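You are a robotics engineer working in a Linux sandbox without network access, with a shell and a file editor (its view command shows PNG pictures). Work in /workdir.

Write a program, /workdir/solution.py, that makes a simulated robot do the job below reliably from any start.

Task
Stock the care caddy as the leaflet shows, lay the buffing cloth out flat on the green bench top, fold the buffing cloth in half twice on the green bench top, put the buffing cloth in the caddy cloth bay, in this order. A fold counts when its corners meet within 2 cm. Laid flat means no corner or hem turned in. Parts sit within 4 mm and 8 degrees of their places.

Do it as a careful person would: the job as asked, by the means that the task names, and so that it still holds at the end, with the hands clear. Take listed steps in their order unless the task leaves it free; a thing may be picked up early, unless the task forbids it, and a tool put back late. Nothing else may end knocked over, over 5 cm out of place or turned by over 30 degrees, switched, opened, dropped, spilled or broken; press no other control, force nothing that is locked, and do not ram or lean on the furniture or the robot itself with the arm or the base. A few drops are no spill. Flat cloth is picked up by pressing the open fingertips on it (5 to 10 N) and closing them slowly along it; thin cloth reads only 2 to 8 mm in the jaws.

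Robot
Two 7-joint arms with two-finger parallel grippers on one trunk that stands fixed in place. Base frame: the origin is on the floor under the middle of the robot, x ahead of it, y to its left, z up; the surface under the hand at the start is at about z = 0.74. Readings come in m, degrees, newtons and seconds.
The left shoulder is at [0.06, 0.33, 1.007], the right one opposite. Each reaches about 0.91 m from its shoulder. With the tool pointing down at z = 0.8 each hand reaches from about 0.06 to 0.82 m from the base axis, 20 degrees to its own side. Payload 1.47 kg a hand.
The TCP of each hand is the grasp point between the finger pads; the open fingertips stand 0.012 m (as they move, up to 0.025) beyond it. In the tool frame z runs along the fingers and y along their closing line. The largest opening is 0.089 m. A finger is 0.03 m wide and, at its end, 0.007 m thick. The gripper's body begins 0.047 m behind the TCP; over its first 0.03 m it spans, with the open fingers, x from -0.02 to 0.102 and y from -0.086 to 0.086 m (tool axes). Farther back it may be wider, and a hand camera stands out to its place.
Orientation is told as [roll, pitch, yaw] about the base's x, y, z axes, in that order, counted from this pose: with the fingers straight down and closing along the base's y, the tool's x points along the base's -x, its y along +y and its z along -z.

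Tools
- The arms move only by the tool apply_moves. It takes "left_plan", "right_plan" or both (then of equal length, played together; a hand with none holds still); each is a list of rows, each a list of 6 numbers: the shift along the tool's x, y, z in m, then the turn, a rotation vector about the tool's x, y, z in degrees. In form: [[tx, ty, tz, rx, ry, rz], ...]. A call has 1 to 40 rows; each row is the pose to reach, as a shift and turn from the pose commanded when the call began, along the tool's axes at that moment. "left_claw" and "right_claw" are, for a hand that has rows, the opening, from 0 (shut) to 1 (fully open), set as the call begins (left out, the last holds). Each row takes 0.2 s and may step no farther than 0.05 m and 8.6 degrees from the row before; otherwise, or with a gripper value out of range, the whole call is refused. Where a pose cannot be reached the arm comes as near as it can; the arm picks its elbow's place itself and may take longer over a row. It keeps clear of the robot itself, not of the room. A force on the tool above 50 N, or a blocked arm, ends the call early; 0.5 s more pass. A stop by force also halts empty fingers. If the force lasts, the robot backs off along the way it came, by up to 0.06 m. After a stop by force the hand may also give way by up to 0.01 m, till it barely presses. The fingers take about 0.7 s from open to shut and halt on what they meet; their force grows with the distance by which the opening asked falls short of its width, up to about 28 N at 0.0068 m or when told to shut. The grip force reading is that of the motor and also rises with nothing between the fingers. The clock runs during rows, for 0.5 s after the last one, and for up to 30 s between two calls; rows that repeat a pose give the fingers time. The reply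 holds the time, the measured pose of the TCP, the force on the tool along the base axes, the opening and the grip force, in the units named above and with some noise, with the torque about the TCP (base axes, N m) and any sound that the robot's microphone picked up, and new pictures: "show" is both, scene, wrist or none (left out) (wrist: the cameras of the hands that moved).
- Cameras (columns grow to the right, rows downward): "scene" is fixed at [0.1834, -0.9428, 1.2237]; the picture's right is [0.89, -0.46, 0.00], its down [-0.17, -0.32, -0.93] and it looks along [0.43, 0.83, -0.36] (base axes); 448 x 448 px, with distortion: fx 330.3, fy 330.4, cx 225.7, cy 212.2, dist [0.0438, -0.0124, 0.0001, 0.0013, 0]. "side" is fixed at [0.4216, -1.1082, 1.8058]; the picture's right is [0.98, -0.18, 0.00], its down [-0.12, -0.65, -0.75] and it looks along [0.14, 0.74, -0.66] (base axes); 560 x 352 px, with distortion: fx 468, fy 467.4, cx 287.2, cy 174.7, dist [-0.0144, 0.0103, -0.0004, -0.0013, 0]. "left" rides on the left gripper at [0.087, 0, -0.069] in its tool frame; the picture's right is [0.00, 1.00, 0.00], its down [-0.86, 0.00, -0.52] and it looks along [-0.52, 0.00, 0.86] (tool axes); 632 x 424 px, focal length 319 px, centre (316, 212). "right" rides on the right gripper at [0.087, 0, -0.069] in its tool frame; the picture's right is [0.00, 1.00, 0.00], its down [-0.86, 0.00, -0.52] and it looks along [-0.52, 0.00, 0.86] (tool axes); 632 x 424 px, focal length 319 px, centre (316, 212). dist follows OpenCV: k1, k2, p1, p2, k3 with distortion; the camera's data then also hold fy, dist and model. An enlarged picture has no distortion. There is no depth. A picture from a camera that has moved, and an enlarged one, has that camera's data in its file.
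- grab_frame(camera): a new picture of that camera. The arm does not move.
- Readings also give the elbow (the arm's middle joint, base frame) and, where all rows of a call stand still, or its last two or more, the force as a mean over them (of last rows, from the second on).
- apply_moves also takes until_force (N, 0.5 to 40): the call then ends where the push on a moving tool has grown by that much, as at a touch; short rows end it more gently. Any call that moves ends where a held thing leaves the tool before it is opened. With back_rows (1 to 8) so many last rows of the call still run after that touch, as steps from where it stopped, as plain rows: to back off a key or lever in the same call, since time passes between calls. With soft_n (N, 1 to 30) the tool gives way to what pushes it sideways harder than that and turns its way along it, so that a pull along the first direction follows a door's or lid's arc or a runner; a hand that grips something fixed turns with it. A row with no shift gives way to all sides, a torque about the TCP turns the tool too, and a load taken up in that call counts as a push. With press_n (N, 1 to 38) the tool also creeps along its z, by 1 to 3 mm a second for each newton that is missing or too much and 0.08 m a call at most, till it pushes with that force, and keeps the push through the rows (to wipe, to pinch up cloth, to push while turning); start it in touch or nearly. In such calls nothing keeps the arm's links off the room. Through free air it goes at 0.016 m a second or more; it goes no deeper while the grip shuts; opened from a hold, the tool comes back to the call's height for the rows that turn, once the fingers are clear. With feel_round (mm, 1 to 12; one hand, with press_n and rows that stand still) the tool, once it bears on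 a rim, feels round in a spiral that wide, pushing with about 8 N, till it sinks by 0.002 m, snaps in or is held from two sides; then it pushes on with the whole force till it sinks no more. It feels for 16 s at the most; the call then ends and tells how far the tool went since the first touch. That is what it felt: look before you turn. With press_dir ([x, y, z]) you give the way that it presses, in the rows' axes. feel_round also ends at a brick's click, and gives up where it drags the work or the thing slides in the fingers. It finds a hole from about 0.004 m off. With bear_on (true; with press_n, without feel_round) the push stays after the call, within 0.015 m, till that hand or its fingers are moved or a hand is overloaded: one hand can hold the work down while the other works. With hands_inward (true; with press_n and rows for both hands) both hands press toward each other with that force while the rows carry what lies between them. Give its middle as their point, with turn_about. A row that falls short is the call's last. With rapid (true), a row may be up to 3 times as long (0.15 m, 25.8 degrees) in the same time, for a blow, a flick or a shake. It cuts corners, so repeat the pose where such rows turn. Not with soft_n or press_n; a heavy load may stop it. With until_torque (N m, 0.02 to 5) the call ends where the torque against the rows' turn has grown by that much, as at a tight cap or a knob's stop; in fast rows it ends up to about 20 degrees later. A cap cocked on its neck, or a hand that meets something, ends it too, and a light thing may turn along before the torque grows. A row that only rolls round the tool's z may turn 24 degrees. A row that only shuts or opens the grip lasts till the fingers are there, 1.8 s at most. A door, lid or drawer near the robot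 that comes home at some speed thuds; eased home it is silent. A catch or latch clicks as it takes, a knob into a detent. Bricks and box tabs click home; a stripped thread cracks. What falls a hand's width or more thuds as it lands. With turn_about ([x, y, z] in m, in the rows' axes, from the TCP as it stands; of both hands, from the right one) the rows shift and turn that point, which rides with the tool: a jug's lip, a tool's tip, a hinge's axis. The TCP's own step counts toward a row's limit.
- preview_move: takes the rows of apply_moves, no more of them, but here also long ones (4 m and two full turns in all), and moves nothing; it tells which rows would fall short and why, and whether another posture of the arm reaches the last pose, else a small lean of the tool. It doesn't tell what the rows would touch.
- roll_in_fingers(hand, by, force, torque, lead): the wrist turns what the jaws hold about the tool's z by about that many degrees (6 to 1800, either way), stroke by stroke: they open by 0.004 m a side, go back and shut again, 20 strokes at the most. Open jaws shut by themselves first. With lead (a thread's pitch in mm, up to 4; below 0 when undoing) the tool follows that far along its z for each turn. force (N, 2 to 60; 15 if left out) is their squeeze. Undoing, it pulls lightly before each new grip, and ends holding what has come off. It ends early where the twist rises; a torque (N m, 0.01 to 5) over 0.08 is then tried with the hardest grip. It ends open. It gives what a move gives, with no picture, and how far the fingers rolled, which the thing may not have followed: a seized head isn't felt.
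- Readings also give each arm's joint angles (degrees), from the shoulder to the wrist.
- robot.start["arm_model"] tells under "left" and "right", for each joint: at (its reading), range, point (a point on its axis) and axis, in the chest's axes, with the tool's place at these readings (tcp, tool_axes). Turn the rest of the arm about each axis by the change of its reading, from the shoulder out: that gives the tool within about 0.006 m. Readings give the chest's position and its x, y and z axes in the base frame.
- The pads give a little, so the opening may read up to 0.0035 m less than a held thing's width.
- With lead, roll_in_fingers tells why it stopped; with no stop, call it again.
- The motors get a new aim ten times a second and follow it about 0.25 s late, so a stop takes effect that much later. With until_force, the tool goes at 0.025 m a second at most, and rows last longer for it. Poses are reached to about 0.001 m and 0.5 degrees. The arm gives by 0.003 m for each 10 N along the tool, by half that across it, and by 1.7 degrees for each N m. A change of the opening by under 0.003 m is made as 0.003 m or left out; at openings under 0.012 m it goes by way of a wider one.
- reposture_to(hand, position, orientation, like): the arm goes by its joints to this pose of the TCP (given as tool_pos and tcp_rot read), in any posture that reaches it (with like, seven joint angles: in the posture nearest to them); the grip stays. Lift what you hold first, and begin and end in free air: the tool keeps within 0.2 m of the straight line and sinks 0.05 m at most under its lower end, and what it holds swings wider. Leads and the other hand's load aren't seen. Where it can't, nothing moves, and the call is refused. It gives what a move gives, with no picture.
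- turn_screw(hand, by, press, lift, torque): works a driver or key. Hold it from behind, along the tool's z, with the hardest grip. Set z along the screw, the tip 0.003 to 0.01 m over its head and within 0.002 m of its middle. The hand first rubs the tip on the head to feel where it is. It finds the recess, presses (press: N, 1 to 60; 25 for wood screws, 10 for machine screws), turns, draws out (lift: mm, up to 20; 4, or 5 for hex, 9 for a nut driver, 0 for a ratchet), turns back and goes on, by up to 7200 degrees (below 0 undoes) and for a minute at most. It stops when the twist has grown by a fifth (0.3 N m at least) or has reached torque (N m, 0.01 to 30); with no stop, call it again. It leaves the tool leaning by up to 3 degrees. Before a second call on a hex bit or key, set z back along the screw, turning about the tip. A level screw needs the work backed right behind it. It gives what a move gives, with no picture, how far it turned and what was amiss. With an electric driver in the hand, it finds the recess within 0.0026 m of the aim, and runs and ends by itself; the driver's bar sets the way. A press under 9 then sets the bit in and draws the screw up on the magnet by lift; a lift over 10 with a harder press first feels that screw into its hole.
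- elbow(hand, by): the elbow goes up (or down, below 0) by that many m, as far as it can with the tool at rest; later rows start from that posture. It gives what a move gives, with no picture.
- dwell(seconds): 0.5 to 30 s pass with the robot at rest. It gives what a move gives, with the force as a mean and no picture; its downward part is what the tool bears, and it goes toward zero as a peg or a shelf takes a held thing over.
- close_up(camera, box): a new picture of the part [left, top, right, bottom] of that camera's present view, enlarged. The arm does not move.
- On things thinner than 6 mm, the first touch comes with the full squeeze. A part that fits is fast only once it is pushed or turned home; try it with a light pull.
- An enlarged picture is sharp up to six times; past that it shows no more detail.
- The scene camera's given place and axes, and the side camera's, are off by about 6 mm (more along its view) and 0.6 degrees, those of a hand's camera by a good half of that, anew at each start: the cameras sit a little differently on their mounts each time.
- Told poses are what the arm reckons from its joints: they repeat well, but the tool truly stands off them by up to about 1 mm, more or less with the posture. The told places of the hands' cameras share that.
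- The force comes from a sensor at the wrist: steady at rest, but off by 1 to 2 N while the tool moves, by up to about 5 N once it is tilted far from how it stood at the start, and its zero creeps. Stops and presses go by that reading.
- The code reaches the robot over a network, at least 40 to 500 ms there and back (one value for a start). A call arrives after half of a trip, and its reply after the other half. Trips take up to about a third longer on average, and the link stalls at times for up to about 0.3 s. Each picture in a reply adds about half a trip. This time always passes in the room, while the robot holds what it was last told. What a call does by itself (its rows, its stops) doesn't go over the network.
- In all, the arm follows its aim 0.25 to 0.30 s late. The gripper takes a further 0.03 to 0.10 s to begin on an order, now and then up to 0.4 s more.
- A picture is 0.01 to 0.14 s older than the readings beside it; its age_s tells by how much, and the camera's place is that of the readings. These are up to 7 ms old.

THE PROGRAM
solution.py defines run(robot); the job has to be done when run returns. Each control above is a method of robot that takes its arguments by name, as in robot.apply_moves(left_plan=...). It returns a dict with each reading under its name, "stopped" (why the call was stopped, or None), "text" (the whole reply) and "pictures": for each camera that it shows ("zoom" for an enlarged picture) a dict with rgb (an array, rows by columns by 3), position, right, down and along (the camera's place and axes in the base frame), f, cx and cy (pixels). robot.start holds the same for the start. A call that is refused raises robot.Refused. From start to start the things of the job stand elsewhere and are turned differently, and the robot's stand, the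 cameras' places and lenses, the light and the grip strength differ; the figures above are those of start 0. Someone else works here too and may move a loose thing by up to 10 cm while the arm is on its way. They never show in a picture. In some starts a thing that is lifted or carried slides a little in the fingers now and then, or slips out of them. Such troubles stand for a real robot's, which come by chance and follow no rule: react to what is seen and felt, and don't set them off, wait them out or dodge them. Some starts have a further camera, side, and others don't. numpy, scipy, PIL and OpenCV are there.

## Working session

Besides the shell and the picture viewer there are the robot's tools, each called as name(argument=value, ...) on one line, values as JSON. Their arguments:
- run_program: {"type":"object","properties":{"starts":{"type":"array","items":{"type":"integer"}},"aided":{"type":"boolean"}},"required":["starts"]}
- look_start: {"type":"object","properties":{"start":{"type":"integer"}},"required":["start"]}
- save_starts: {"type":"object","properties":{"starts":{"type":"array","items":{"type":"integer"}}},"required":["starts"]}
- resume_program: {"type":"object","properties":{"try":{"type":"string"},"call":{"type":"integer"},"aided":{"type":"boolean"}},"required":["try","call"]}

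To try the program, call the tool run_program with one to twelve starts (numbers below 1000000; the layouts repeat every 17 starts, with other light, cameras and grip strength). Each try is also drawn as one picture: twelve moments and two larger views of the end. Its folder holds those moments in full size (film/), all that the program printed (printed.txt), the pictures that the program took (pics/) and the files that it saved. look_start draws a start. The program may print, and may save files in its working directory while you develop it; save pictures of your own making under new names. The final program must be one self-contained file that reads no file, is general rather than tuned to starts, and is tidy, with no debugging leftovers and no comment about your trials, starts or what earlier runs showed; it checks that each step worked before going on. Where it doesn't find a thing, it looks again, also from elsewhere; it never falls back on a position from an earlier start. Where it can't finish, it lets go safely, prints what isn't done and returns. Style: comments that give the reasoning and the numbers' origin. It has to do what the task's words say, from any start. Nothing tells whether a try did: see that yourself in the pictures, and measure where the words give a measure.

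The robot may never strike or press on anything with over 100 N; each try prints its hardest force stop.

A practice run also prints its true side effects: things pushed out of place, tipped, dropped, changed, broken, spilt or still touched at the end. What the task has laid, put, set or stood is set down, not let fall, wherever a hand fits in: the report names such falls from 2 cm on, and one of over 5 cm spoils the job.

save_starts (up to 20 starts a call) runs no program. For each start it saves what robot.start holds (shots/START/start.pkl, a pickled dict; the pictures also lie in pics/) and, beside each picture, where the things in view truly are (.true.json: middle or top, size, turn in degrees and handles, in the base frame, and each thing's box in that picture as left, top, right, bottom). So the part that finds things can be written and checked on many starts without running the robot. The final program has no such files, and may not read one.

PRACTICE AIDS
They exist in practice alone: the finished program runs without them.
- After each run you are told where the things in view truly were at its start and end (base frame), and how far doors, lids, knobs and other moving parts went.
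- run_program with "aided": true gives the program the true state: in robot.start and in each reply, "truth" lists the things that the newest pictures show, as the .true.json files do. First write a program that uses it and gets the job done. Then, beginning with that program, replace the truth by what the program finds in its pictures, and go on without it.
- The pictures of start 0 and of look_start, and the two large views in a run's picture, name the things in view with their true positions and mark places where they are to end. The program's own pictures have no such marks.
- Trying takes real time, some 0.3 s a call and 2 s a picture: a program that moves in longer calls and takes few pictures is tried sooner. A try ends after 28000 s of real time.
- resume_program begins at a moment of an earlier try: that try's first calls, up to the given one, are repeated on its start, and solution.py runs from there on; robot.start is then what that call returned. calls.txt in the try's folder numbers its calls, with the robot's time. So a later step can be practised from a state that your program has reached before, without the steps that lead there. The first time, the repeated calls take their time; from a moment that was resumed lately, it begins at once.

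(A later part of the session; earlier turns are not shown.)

View /workdir/v/a.png

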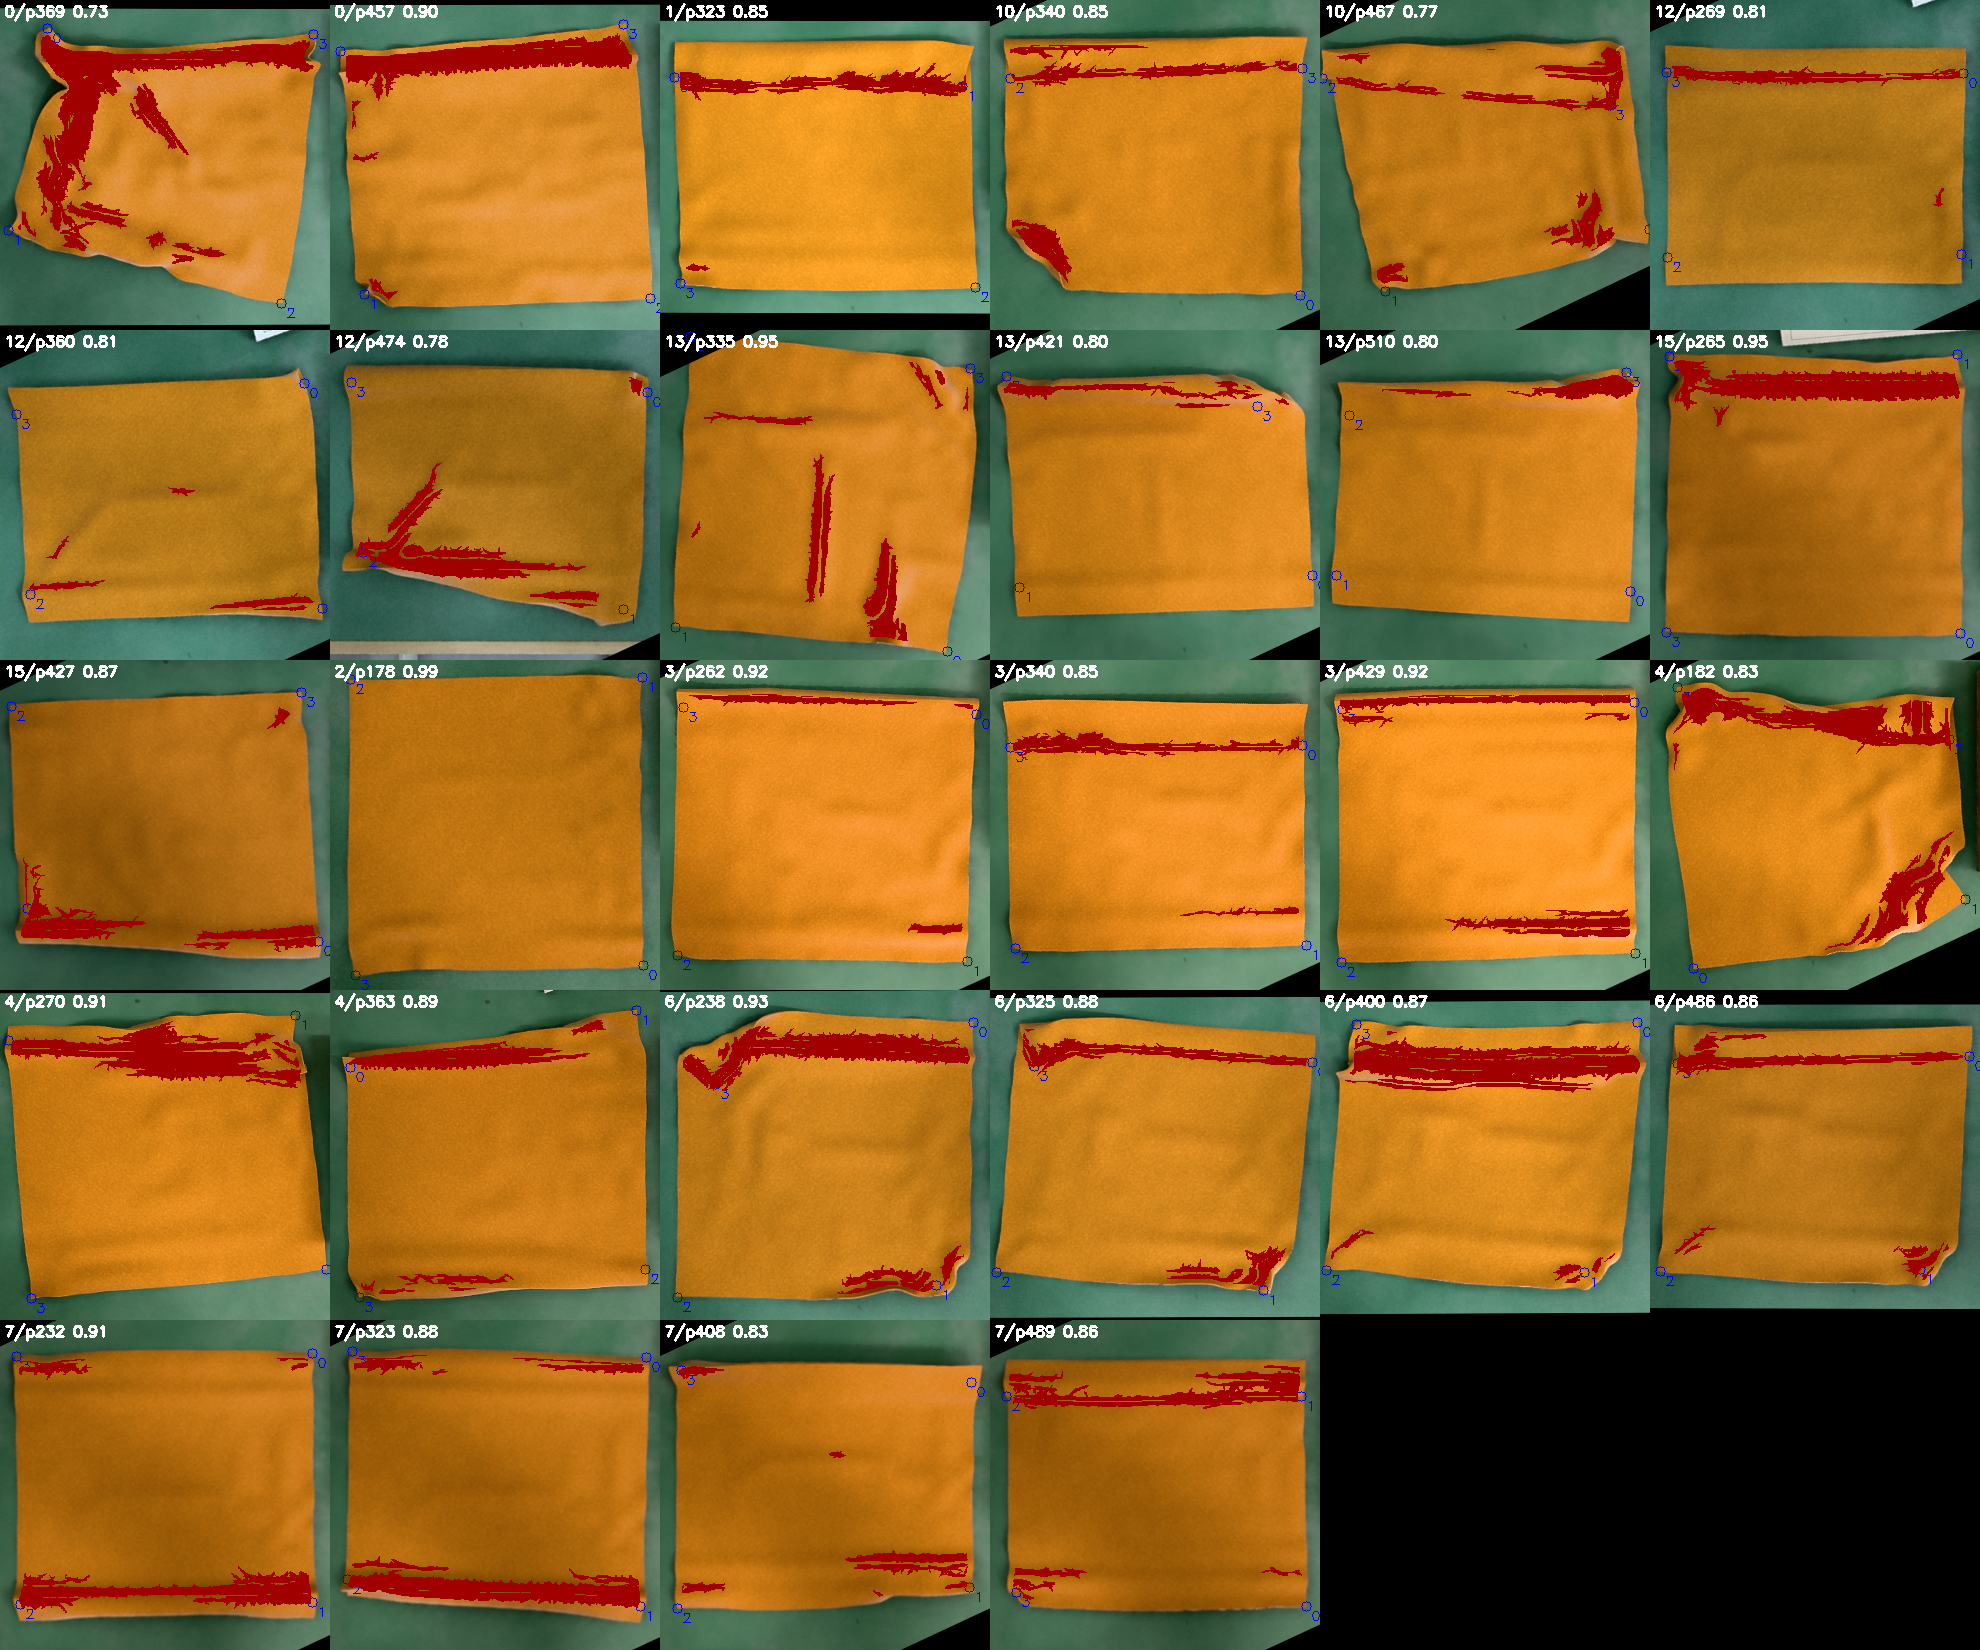

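```bash
cd /workdir && ls dev | head -100 && cat mk.sh && wc -l dev/[a-h]_*.py && cat dev/a_motion.py
```

```text
a_motion.py
b_view.py
both.sh
c1.py
c_find.py
d_bench.py
dbg.py
e1.py
e2.py
e3.py
e3h.py
e4.py
e5.py
e_stock.py
ed.py
f_cloth.py
fake.py
fitik.py
g_cloth.py
h_run.py
kin0.py
ld.py
lib0.py
mkres.py
near.pkl
quiet.py
r1.py
r2.py
res.py
show.py
story.py
sum.py
t_br.py
t_cad.py
t_cal.py
t_cm.py
t_col.py
t_col2.py
t_edge.py
t_er.py
t_f1.py
t_f2.py
t_f3.py
t_find.py
t_h2.py
t_heap.py
t_ih.py
t_item.py
t_item2.py
t_kin.py
t_l.py
t_l2.py
t_l3.py
t_lay.py
t_m.py
t_near.py
t_o.py
t_plan.py
t_prof.py
t_prof2.py
t_reach.py
t_rect.py
t_s.py
t_tab.py
t_v.py
t_who.py
t_why.py
t_why2.py
t_wood.py
t_ws.py
wr.py
x0.py
x1.py
x10.py
x11.py
x12.py
x13.py
x14.py
x15.py
x16.py
x17.py
x18.py
x19.py
x2.py
x20.py
x3.py
x4.py
x5.py
x6.py
x7.py
x8.py
x9.py
xs.py
#!/bin/sh
cd /workdir/dev && cat [a-h]_*.py dbg.py "$@" > ../solution.py && python3 -m py_compile ../solution.py && wc -l ../solution.py
   418 dev/a_motion.py
   208 dev/b_view.py
   465 dev/c_find.py
   246 dev/d_bench.py
   319 dev/e_stock.py
   151 dev/f_cloth.py
   497 dev/g_cloth.py
    15 dev/h_run.py
  2319 total
import itertools

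import cv2
import numpy as np
from scipy import ndimage, optimize
from scipy.spatial.distance import cdist
from scipy.spatial.transform import Rotation

HANDS = ("left", "right")
OTHER = {"left": "right", "right": "left"}
UP = np.array([0.0, 0.0, 1.0])
BENCH = 0.74                                # height of the bench top, as given

# ---------------------------------------------------------------------------
# The hand, from the robot's description
# ---------------------------------------------------------------------------
FINGERS_DOWN = np.diag([-1.0, 1.0, -1.0])   # tool axes at roll = pitch = yaw = 0
FULL_OPENING = 0.089
CAMERA_AT = np.array([0.087, 0.0, -0.069])  # in the tool's frame


class Failed(Exception):
    """A step could not be done; the text says which."""


def tip_length(opening):
    """How far the fingertips stand beyond the TCP. They swing on links, from
    0.012 m when open to 0.025 m (the values between: touched on the bench)."""
    return float(np.interp(opening, [0.0, 0.022, 0.044, 0.067, 0.089],
                           [0.0242, 0.025, 0.0237, 0.0195, 0.012]))


def hand_boxes(opening):
    """The hand as boxes (two corners each, tool frame), measured in pictures
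    of one hand taken by the other. The first ten are the fingers and their links."""
    tip, pad = tip_length(opening), opening / 2
    finger = [(0.0, 0.008, 0.008), (0.008, 0.040, 0.014), (0.040, 0.052, 0.024),
              (0.052, 0.064, 0.033), (0.064, 0.095, 0.044)]     # from and to (behind the tip), thickness
    boxes = [[(-0.016, side * pad, tip - end), (0.016, side * (pad + thick), tip - start)]
             for side in (1, -1) for start, end, thick in finger]
    boxes += [[(-0.024, -0.053, -0.100), (0.030, 0.053, -0.047)],     # body
              [(-0.038, -0.053, -0.190), (0.038, 0.053, -0.100)],
              [(-0.058, -0.016, -0.122), (-0.030, 0.016, -0.080)],    # box on its back
              [(0.030, -0.006, -0.130), (0.075, 0.006, -0.090)],      # the camera and its stalk
              [(0.073, -0.016, -0.100), (0.112, 0.016, -0.063)]]
    return np.array(boxes)


def box_points(box, spacing):
    """Points on a box's faces, corners included, at most `spacing` apart."""
    counts = np.ceil(np.abs(box[1] - box[0]) / spacing).astype(int) + 1
    index = np.indices(counts).reshape(3, -1).T
    index = index[((index == 0) | (index == counts - 1)).any(1)]
    return box[0] + index / (counts - 1) * (box[1] - box[0])


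def hand_points(opening, spacing=0.011):
    return np.vstack([box_points(box, spacing) for box in hand_boxes(opening)])


class Block:
    """An obstacle: a box whose upright edges are rounded by `radius`, so also a cylinder."""

    def __init__(self, centre, axes, half, radius=0.0):
        self.centre, self.axes, self.half, self.radius = centre, axes, np.array(half), radius

    def points(self):
        return self.centre + box_points(np.array([-self.half, self.half]), 0.05) @ self.axes.T

    def distance(self, points):
        beyond = np.maximum(np.abs((points - self.centre) @ self.axes) - self.half, 0)
        sideways = np.maximum(np.hypot(beyond[..., 0], beyond[..., 1]) - self.radius, 0)
        return np.hypot(sideways, beyond[..., 2])


def turn(axis, angle):
    """Rotation matrix about a unit axis, angle in radians (Rodrigues)."""
    x, y, z = axis
    cross = np.array([[0, -z, y], [z, 0, -x], [-y, x, 0]])
    return np.eye(3) + np.sin(angle) * cross + (1 - np.cos(angle)) * cross @ cross


def rotvec(matrix):
    return Rotation.from_matrix(matrix).as_rotvec()


def heading(degrees):
    """Level unit vector at that angle from the base's x."""
    return np.array([np.cos(np.radians(degrees)), np.sin(np.radians(degrees)), 0.0])


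def bearing(vector):
    return float(np.degrees(np.arctan2(vector[1], vector[0])))


def wrap(degrees, period=360.0):
    return (degrees + period / 2) % period - period / 2


def unit(vector):
    return np.asarray(vector, float) / max(np.linalg.norm(vector), 1e-9)


def at(xy, z):
    return np.array([xy[0], xy[1], z], float)


def attitude(yaw, lean=0.0, toward=0.0):
    """Tool axes: fingers down, turned by yaw, then leant so that the tips
    swing by `lean` degrees toward the heading `toward`."""
    return (turn(np.cross(heading(toward), UP), np.radians(lean))
            @ turn(UP, np.radians(yaw)) @ FINGERS_DOWN)


# ---------------------------------------------------------------------------
# Kinematics. The robot does not keep its arms off the room, so every path is
# first played through on this model.
# ---------------------------------------------------------------------------
class Chain:
    """One arm, built from robot.start["arm_model"]."""

    HAND = hand_points(0.06, spacing=0.035)

    def __init__(self, model, chest):
        self.zero = np.radians(model["at"])
        self.limits = np.radians(model["range"])
        self.points = np.array(model["point"]) + chest
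        self.axes = np.array([unit(a) for a in model["axis"]])
        self.tcp = np.array(model["tcp"]) + chest
        self.tool = np.array(model["tool_axes"]).T
        self.shoulder = self.points[0]

    def forward(self, q):
        """TCP, tool axes, and each joint's point and axis at the angles q."""
        rot, shift = np.eye(3), np.zeros(3)
        points, axes = np.empty((7, 3)), np.empty((7, 3))
        for i in range(7):
            points[i] = rot @ self.points[i] + shift
            axes[i] = rot @ self.axes[i]
            rot = rot @ turn(self.axes[i], q[i] - self.zero[i])
            shift = points[i] - rot @ self.points[i]
        return rot @ self.tcp + shift, rot @ self.tool, points, axes

    @staticmethod
    def swivel(points):
        """Angle of the elbow about the line shoulder-wrist; 0 is on top, and
        it grows toward the robot's left."""
        line = unit(points[4] - points[0])
        left = unit(np.cross(UP, line))
        elbow = points[3] - points[0]
        return np.arctan2(elbow @ left, elbow @ np.cross(line, left))

    def solve(self, q, pos, rot, swivel=None, rounds=8):
        """Joint angles for a pose by least-norm steps from q, which is how
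        the robot itself picks its elbow. None if the pose is not reached."""
        q = np.array(q, float)
        for _ in range(rounds):
            p, r, points, axes = self.forward(q)
            error = np.r_[pos - p, rotvec(rot @ r.T)]
            jac = np.vstack([np.cross(axes, p - points).T, axes.T])
            if swivel is not None:
                now = self.swivel(points)
                slope = [(self.swivel(self.forward(q + 1e-4 * e)[2]) - now) / 1e-4
                         for e in np.eye(7)]
                jac = np.vstack([jac, 0.2 * np.array(slope)])
                error = np.r_[error, 0.2 * (swivel - now)]
            if np.abs(error).max() < 3e-4:
                return q
            step = jac.T @ np.linalg.solve(jac @ jac.T + 1e-5 * np.eye(len(error)), error)
            q += step * min(1.0, 0.4 / np.abs(step).max())
        return None

    def posture(self, pos, rot, swivel):
        """Joint angles with the elbow above, swung by `swivel` (radians)."""
        azimuth = np.radians(bearing(pos - self.shoulder))
        sense = self.axes[0][2]        # the left arm counts its odd joints the other way
        side = np.sign(swivel)
        seed = np.array([sense * (azimuth + 1.3 * side), 0.5 * abs(side),
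                         -sense * 1.3 * side, 1.9, 0.0, 1.2, 0.0])
        r = self.forward(seed)[1]
        seed[6] = sense * np.arctan2(rot[:, 0] @ r[:, 1], rot[:, 0] @ r[:, 0])
        q = self.solve(seed, pos, rot, swivel, rounds=40)
        if q is None:
            return None
        q[0::2] = wrap(q[0::2], 2 * np.pi)
        return q

    def spheres(self, q):
        """Centres and radii of spheres round the links and on the hand. The
        housings at the elbow stand 0.115 m out to one side, those at the wrist 0.08 m."""
        p, r, points, axes = self.forward(q)
        elbow, wrist = points[3], points[4]
        housing = elbow + 0.07 * axes[3]
        arm = [elbow, housing, points[2], 0.6 * housing + 0.4 * wrist, 0.3 * elbow + 0.7 * wrist,
               wrist + 0.035 * axes[5], wrist - 0.035 * axes[5], points[6]]
        return (np.vstack([arm, p - 0.21 * r[:, 2], p + self.HAND @ r.T]),
                np.r_[np.full(9, 0.048), np.zeros(len(self.HAND))])


def between(start, goal, share, spin):
    """The pose part of the way from start to goal. `spin` adds whole turns
    about the fingers' axis, to go round the way that joint 7 has room for."""
    (p0, r0), (p1, r1) = start, goal
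    axis = np.cross(r0[:, 2], r1[:, 2])
    swing = np.arctan2(np.linalg.norm(axis), r0[:, 2] @ r1[:, 2])
    axis = unit(axis)
    rest = (turn(axis, swing) @ r0).T @ r1
    twist = np.arctan2(rest[1, 0], rest[0, 0]) + 2 * np.pi * spin
    return (p0 + share * (p1 - p0), turn(axis, share * swing) @ r0 @ turn(UP, share * twist),
            np.degrees(np.hypot(swing, twist)))


class Rig:
    """The robot, moved by poses in the base frame."""

    # Swivels of the elbows to choose from, the usual one first. The left elbow leans inward, away
    # from the wall, and so far that the upper arm does not pass the upright, where it could flip.
    SWIVELS = {"left": np.radians([-30, -45, -60, -15, -75, 20, 40]), "right": np.radians([0, -25, -50, 20])}
    # Room kept to the joints' ends (degrees): near them the robot swings its elbow.
    MARGIN = np.radians([[12, 12, 12, 22, 12, 12, 35], [12, 12, 12, 10, 12, 12, 35]])

    def __init__(self, robot):
        self.robot = robot
        self.now = robot.start
        chest = np.array(robot.start["chest position"])
        self.chain = {h: Chain(robot.start["arm_model"][h], chest) for h in HANDS}
        self.mount = {h: np.zeros(6) for h in HANDS}   # the cameras' errors, once measured
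        self.light = {}                                # the green top's colour in each
        self.wall_y = None
        self.obstacles = []      # Blocks that the whole arm keeps off

    def call(self, name, **args):
        reply = getattr(self.robot, name)(**args)
        if "left_tool_pos" in reply:
            self.now = reply
        return reply

    def pose(self, hand):
        rot = Rotation.from_euler("xyz", self.now[hand + "_tcp_rot"], degrees=True)
        return np.array(self.now[hand + "_tool_pos"]), rot.as_matrix() @ FINGERS_DOWN

    def joints(self):
        return {h: np.radians(self.now[h + "_joint angles"]) for h in HANDS}

    def opening(self, hand):
        return self.now[hand + "_gripper_width"]

    # -- planning -------------------------------------------------------------
    def room(self, joints, hands):
        """The least distance of these arms from the wall, the obstacles and the other arm. The
        robot itself halts where a link comes within 0.03 m of the other arm, so that much is taken off."""
        spheres = {h: self.chain[h].spheres(joints[h]) for h in HANDS}
        (left, left_radii), (right, right_radii) = spheres.values()
        link = (left_radii[:, None] + right_radii) > 0
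        least = (cdist(left, right) - left_radii[:, None] - right_radii - np.where(link, 0.035, 0.012)).min()
        for centres, radii in (spheres[h] for h in hands):
            if self.wall_y is not None:
                least = min(least, (self.wall_y - centres[:, 1] - radii).min())
            for block in self.obstacles:
                least = min(least, (block.distance(centres) - radii).min())
        return least

    def slack(self, joints, hands):
        """The least room that any joint has beyond its margin (radians). An upper arm that
        comes upright with the elbow bent sideways can flip over, so that counts as an end too."""
        least = np.inf
        for q, limits in ((joints[h], self.chain[h].limits) for h in hands):
            upright = max(abs(q[1]) - np.radians(15), 0.6 - abs(np.sin(q[2])))
            least = min(least, upright, (np.array([q - limits[:, 0], limits[:, 1] - q]) - self.MARGIN).min())
        return least

    def follow(self, joints, rows, lenient=False):
        """Joint angles after the hands' rows, or None if an arm falls short or comes
        too near a joint's end or an obstacle (unless it is leaving). What was planned
        is done leniently, as an elbow is never quite where the plan had it."""
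        slack = min(self.slack(joints, rows) - 0.03, 0) - 0.12 * lenient
        room = min(self.room(joints, rows) - 0.004, 0.008) - 0.004 * lenient
        joints = dict(joints)
        for poses in zip(*rows.values()):
            for hand, pose in zip(rows, poses):
                joints[hand] = self.chain[hand].solve(joints[hand], *pose)
                if joints[hand] is None:
                    return None
            if self.slack(joints, rows) < slack or self.room(joints, rows) < room:
                return None
        return joints

    def way(self, paths, joints=None, lenient=False):
        """The whole turns about the fingers (see `between`) with which the hands get along
        their paths, and the joint angles then; None for both if they can't."""
        joints = joints or self.joints()
        starts = {h: self.chain[h].forward(joints[h])[:2] for h in paths}
        for turns in itertools.product((0, 1, -1), repeat=len(paths)):
            spins = dict(zip(paths, turns))
            end = self.follow(joints, self.rows(starts, paths, 0.05, 12.0, spins), lenient)
            if end is not None:
                return spins, end
        return None, None

    def postures(self, poses, choices=None, room=0.012):
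        """One after another, the joint angles that put these hands at their poses with that much room."""
        found = {h: {} for h in poses}
        orders = itertools.product(*(range(len(self.SWIVELS[h][:choices])) for h in poses))
        for order in sorted(orders, key=sum):
            joints = self.joints()
            for hand, i in zip(poses, order):
                if i not in found[hand]:
                    found[hand][i] = self.chain[hand].posture(*poses[hand], self.SWIVELS[hand][i])
                joints[hand] = found[hand][i]
                if found[hand].get(0) is None:      # out of reach, whatever the elbow does
                    return
            if all(q is not None for q in joints.values()):
                if self.slack(joints, poses) >= 0 and self.room(joints, poses) >= room:
                    yield joints

    def rehearsals(self, paths, choices=None, room=0.012):
        """One after another, the joint angles at the paths' first poses from which the hands get through the rest."""
        starts = {h: path[0] for h, path in paths.items()}
        rows = self.rows(starts, {h: path[1:] for h, path in paths.items()}, 0.06, 15.0)
        return (joints for joints in self.postures(starts, choices, room) if self.follow(joints, rows) is not None)

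    def rehearse(self, paths, choices=None):
        return next(self.rehearsals(paths, choices), None)

    def fits(self, hand, poses):
        """Whether the hand, in its usual posture, can go through these poses."""
        return self.rehearse({hand: poses}, choices=1) is not None

    @staticmethod
    def rows(starts, paths, step, degrees, spins=None):
        """The hands' paths, cut alike into rows of at most step and degrees."""
        here = dict(starts)
        rows = {h: [] for h in paths}
        for i in range(len(next(iter(paths.values())))):
            spin = {h: spins[h] if spins and i == 0 else 0 for h in paths}
            count = max(max(np.linalg.norm(paths[h][i][0] - here[h][0]) / step,
                            between(here[h], paths[h][i], 0, spin[h])[2] / degrees) for h in paths)
            count = max(1, int(np.ceil(count)))
            for h in paths:
                rows[h] += [between(here[h], paths[h][i], k / count, spin[h])[:2]
                            for k in range(1, count + 1)]
                here[h] = paths[h][i]
        return rows

    # -- moving ---------------------------------------------------------------
    def play(self, paths, step=0.04, degrees=8.0, hold=0, grip=None, anyway=False, **options):
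        """Move the hands together through their lists of (position, axes).
        `anyway` is for short moves that must not be refused, such as letting go and lifting off."""
        spins = self.way(paths)[0] or self.way(paths, lenient=True)[0]
        if spins is None and not anyway:
            raise Failed(f"there is no clear way for the {' and '.join(paths)} arm")
        starts = {h: self.pose(h) for h in paths}
        rows = {h: r + r[-1:] * hold for h, r in self.rows(starts, paths, step, degrees, spins).items()}
        for first in range(0, len(next(iter(rows.values()))), 40):
            for h in paths:
                pos, rot = starts[h]
                part = rows[h][first:first + 40]
                options[h + "_plan"] = [np.r_[(p - pos) @ rot, np.degrees(rotvec(rot.T @ r))].tolist()
                                        for p, r in part]
                if grip is not None:
                    options[h + "_claw"] = float(np.clip(grip / FULL_OPENING, 0, 1))
                starts[h] = part[-1]
            reply = self.call("apply_moves", **options)
            if reply["stopped"]:
                break
        return reply

    def go(self, hand, pos, rot=None, **options):
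        rot = self.pose(hand)[1] if rot is None else rot
        return self.play({hand: [(np.asarray(pos, float), rot)]}, **options)

    def grip(self, hands, opening, rows=1, **options):
        """Set the opening (m) with the arms at rest."""
        for h in [hands] if isinstance(hands, str) else hands:
            options[h + "_plan"] = [[0.0] * 6] * rows
            options[h + "_claw"] = float(np.clip(opening / FULL_OPENING, 0, 1))
        return self.call("apply_moves", **options)

    def swing_elbow(self, hand, goal=None, tolerance=8.0):
        """Bring the elbow to where it is at the joint angles `goal`, or to its usual place. The robot goes there
        by its joints; in steps of 25 degrees that leaves the tool where it is. But from a posture of another kind
        the tool swings wide, which is only done high above the things: False if it is not done for that reason."""
        chain, (pos, rot), joints = self.chain[hand], self.pose(hand), self.joints()
        now = chain.swivel(chain.forward(joints[hand])[2])
        swivel = self.SWIVELS[hand][0] if goal is None else chain.swivel(chain.forward(goal)[2])
        last = chain.posture(pos, rot, swivel)
        if last is None or np.abs(last - joints[hand]).max() < np.radians(tolerance):
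            return True
        if self.slack({**joints, hand: last}, [hand]) < -0.2 or self.room({**joints, hand: last}, [hand]) < 0:
            return True
        count = int(np.ceil(abs(swivel - now) / np.radians(25) + 1e-6))
        for value in np.linspace(now, swivel, count + 1)[1:]:
            q = chain.posture(pos, rot, value)
            if q is None:
                continue
            passed = np.linspace(self.joints()[hand], q, 9)
            swept = np.array([chain.spheres(p)[0][-len(chain.HAND):] for p in passed])
            room = min(self.room({**joints, hand: p}, [hand]) for p in passed)
            if np.abs(swept - swept[0]).max() > 0.03 and (swept[..., 2].min() < BENCH + 0.14 or room < -0.03):
                return False
            try:
                self.call("reposture_to", hand=hand, position=pos.tolist(),
                          orientation=list(self.now[hand + "_tcp_rot"]), like=np.degrees(q).tolist())
            except self.robot.Refused:
                break
        return True

    def prepare(self, paths):
        """Swing the elbows, if need be, so that the hands get along these paths. False if they can't."""
        if self.way(paths)[0] is not None:
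            return True
        room = min(self.room(self.joints(), paths) - 0.004, 0.012)
        for joints in itertools.islice(self.rehearsals({h: [self.pose(h)] + p for h, p in paths.items()}, room=room), 3):
            for hand in paths:
                self.swing_elbow(hand, joints[hand], 2.0)
            if self.way(paths)[0] is not None:
                return True
        return self.way(paths, lenient=True)[0] is not None
```

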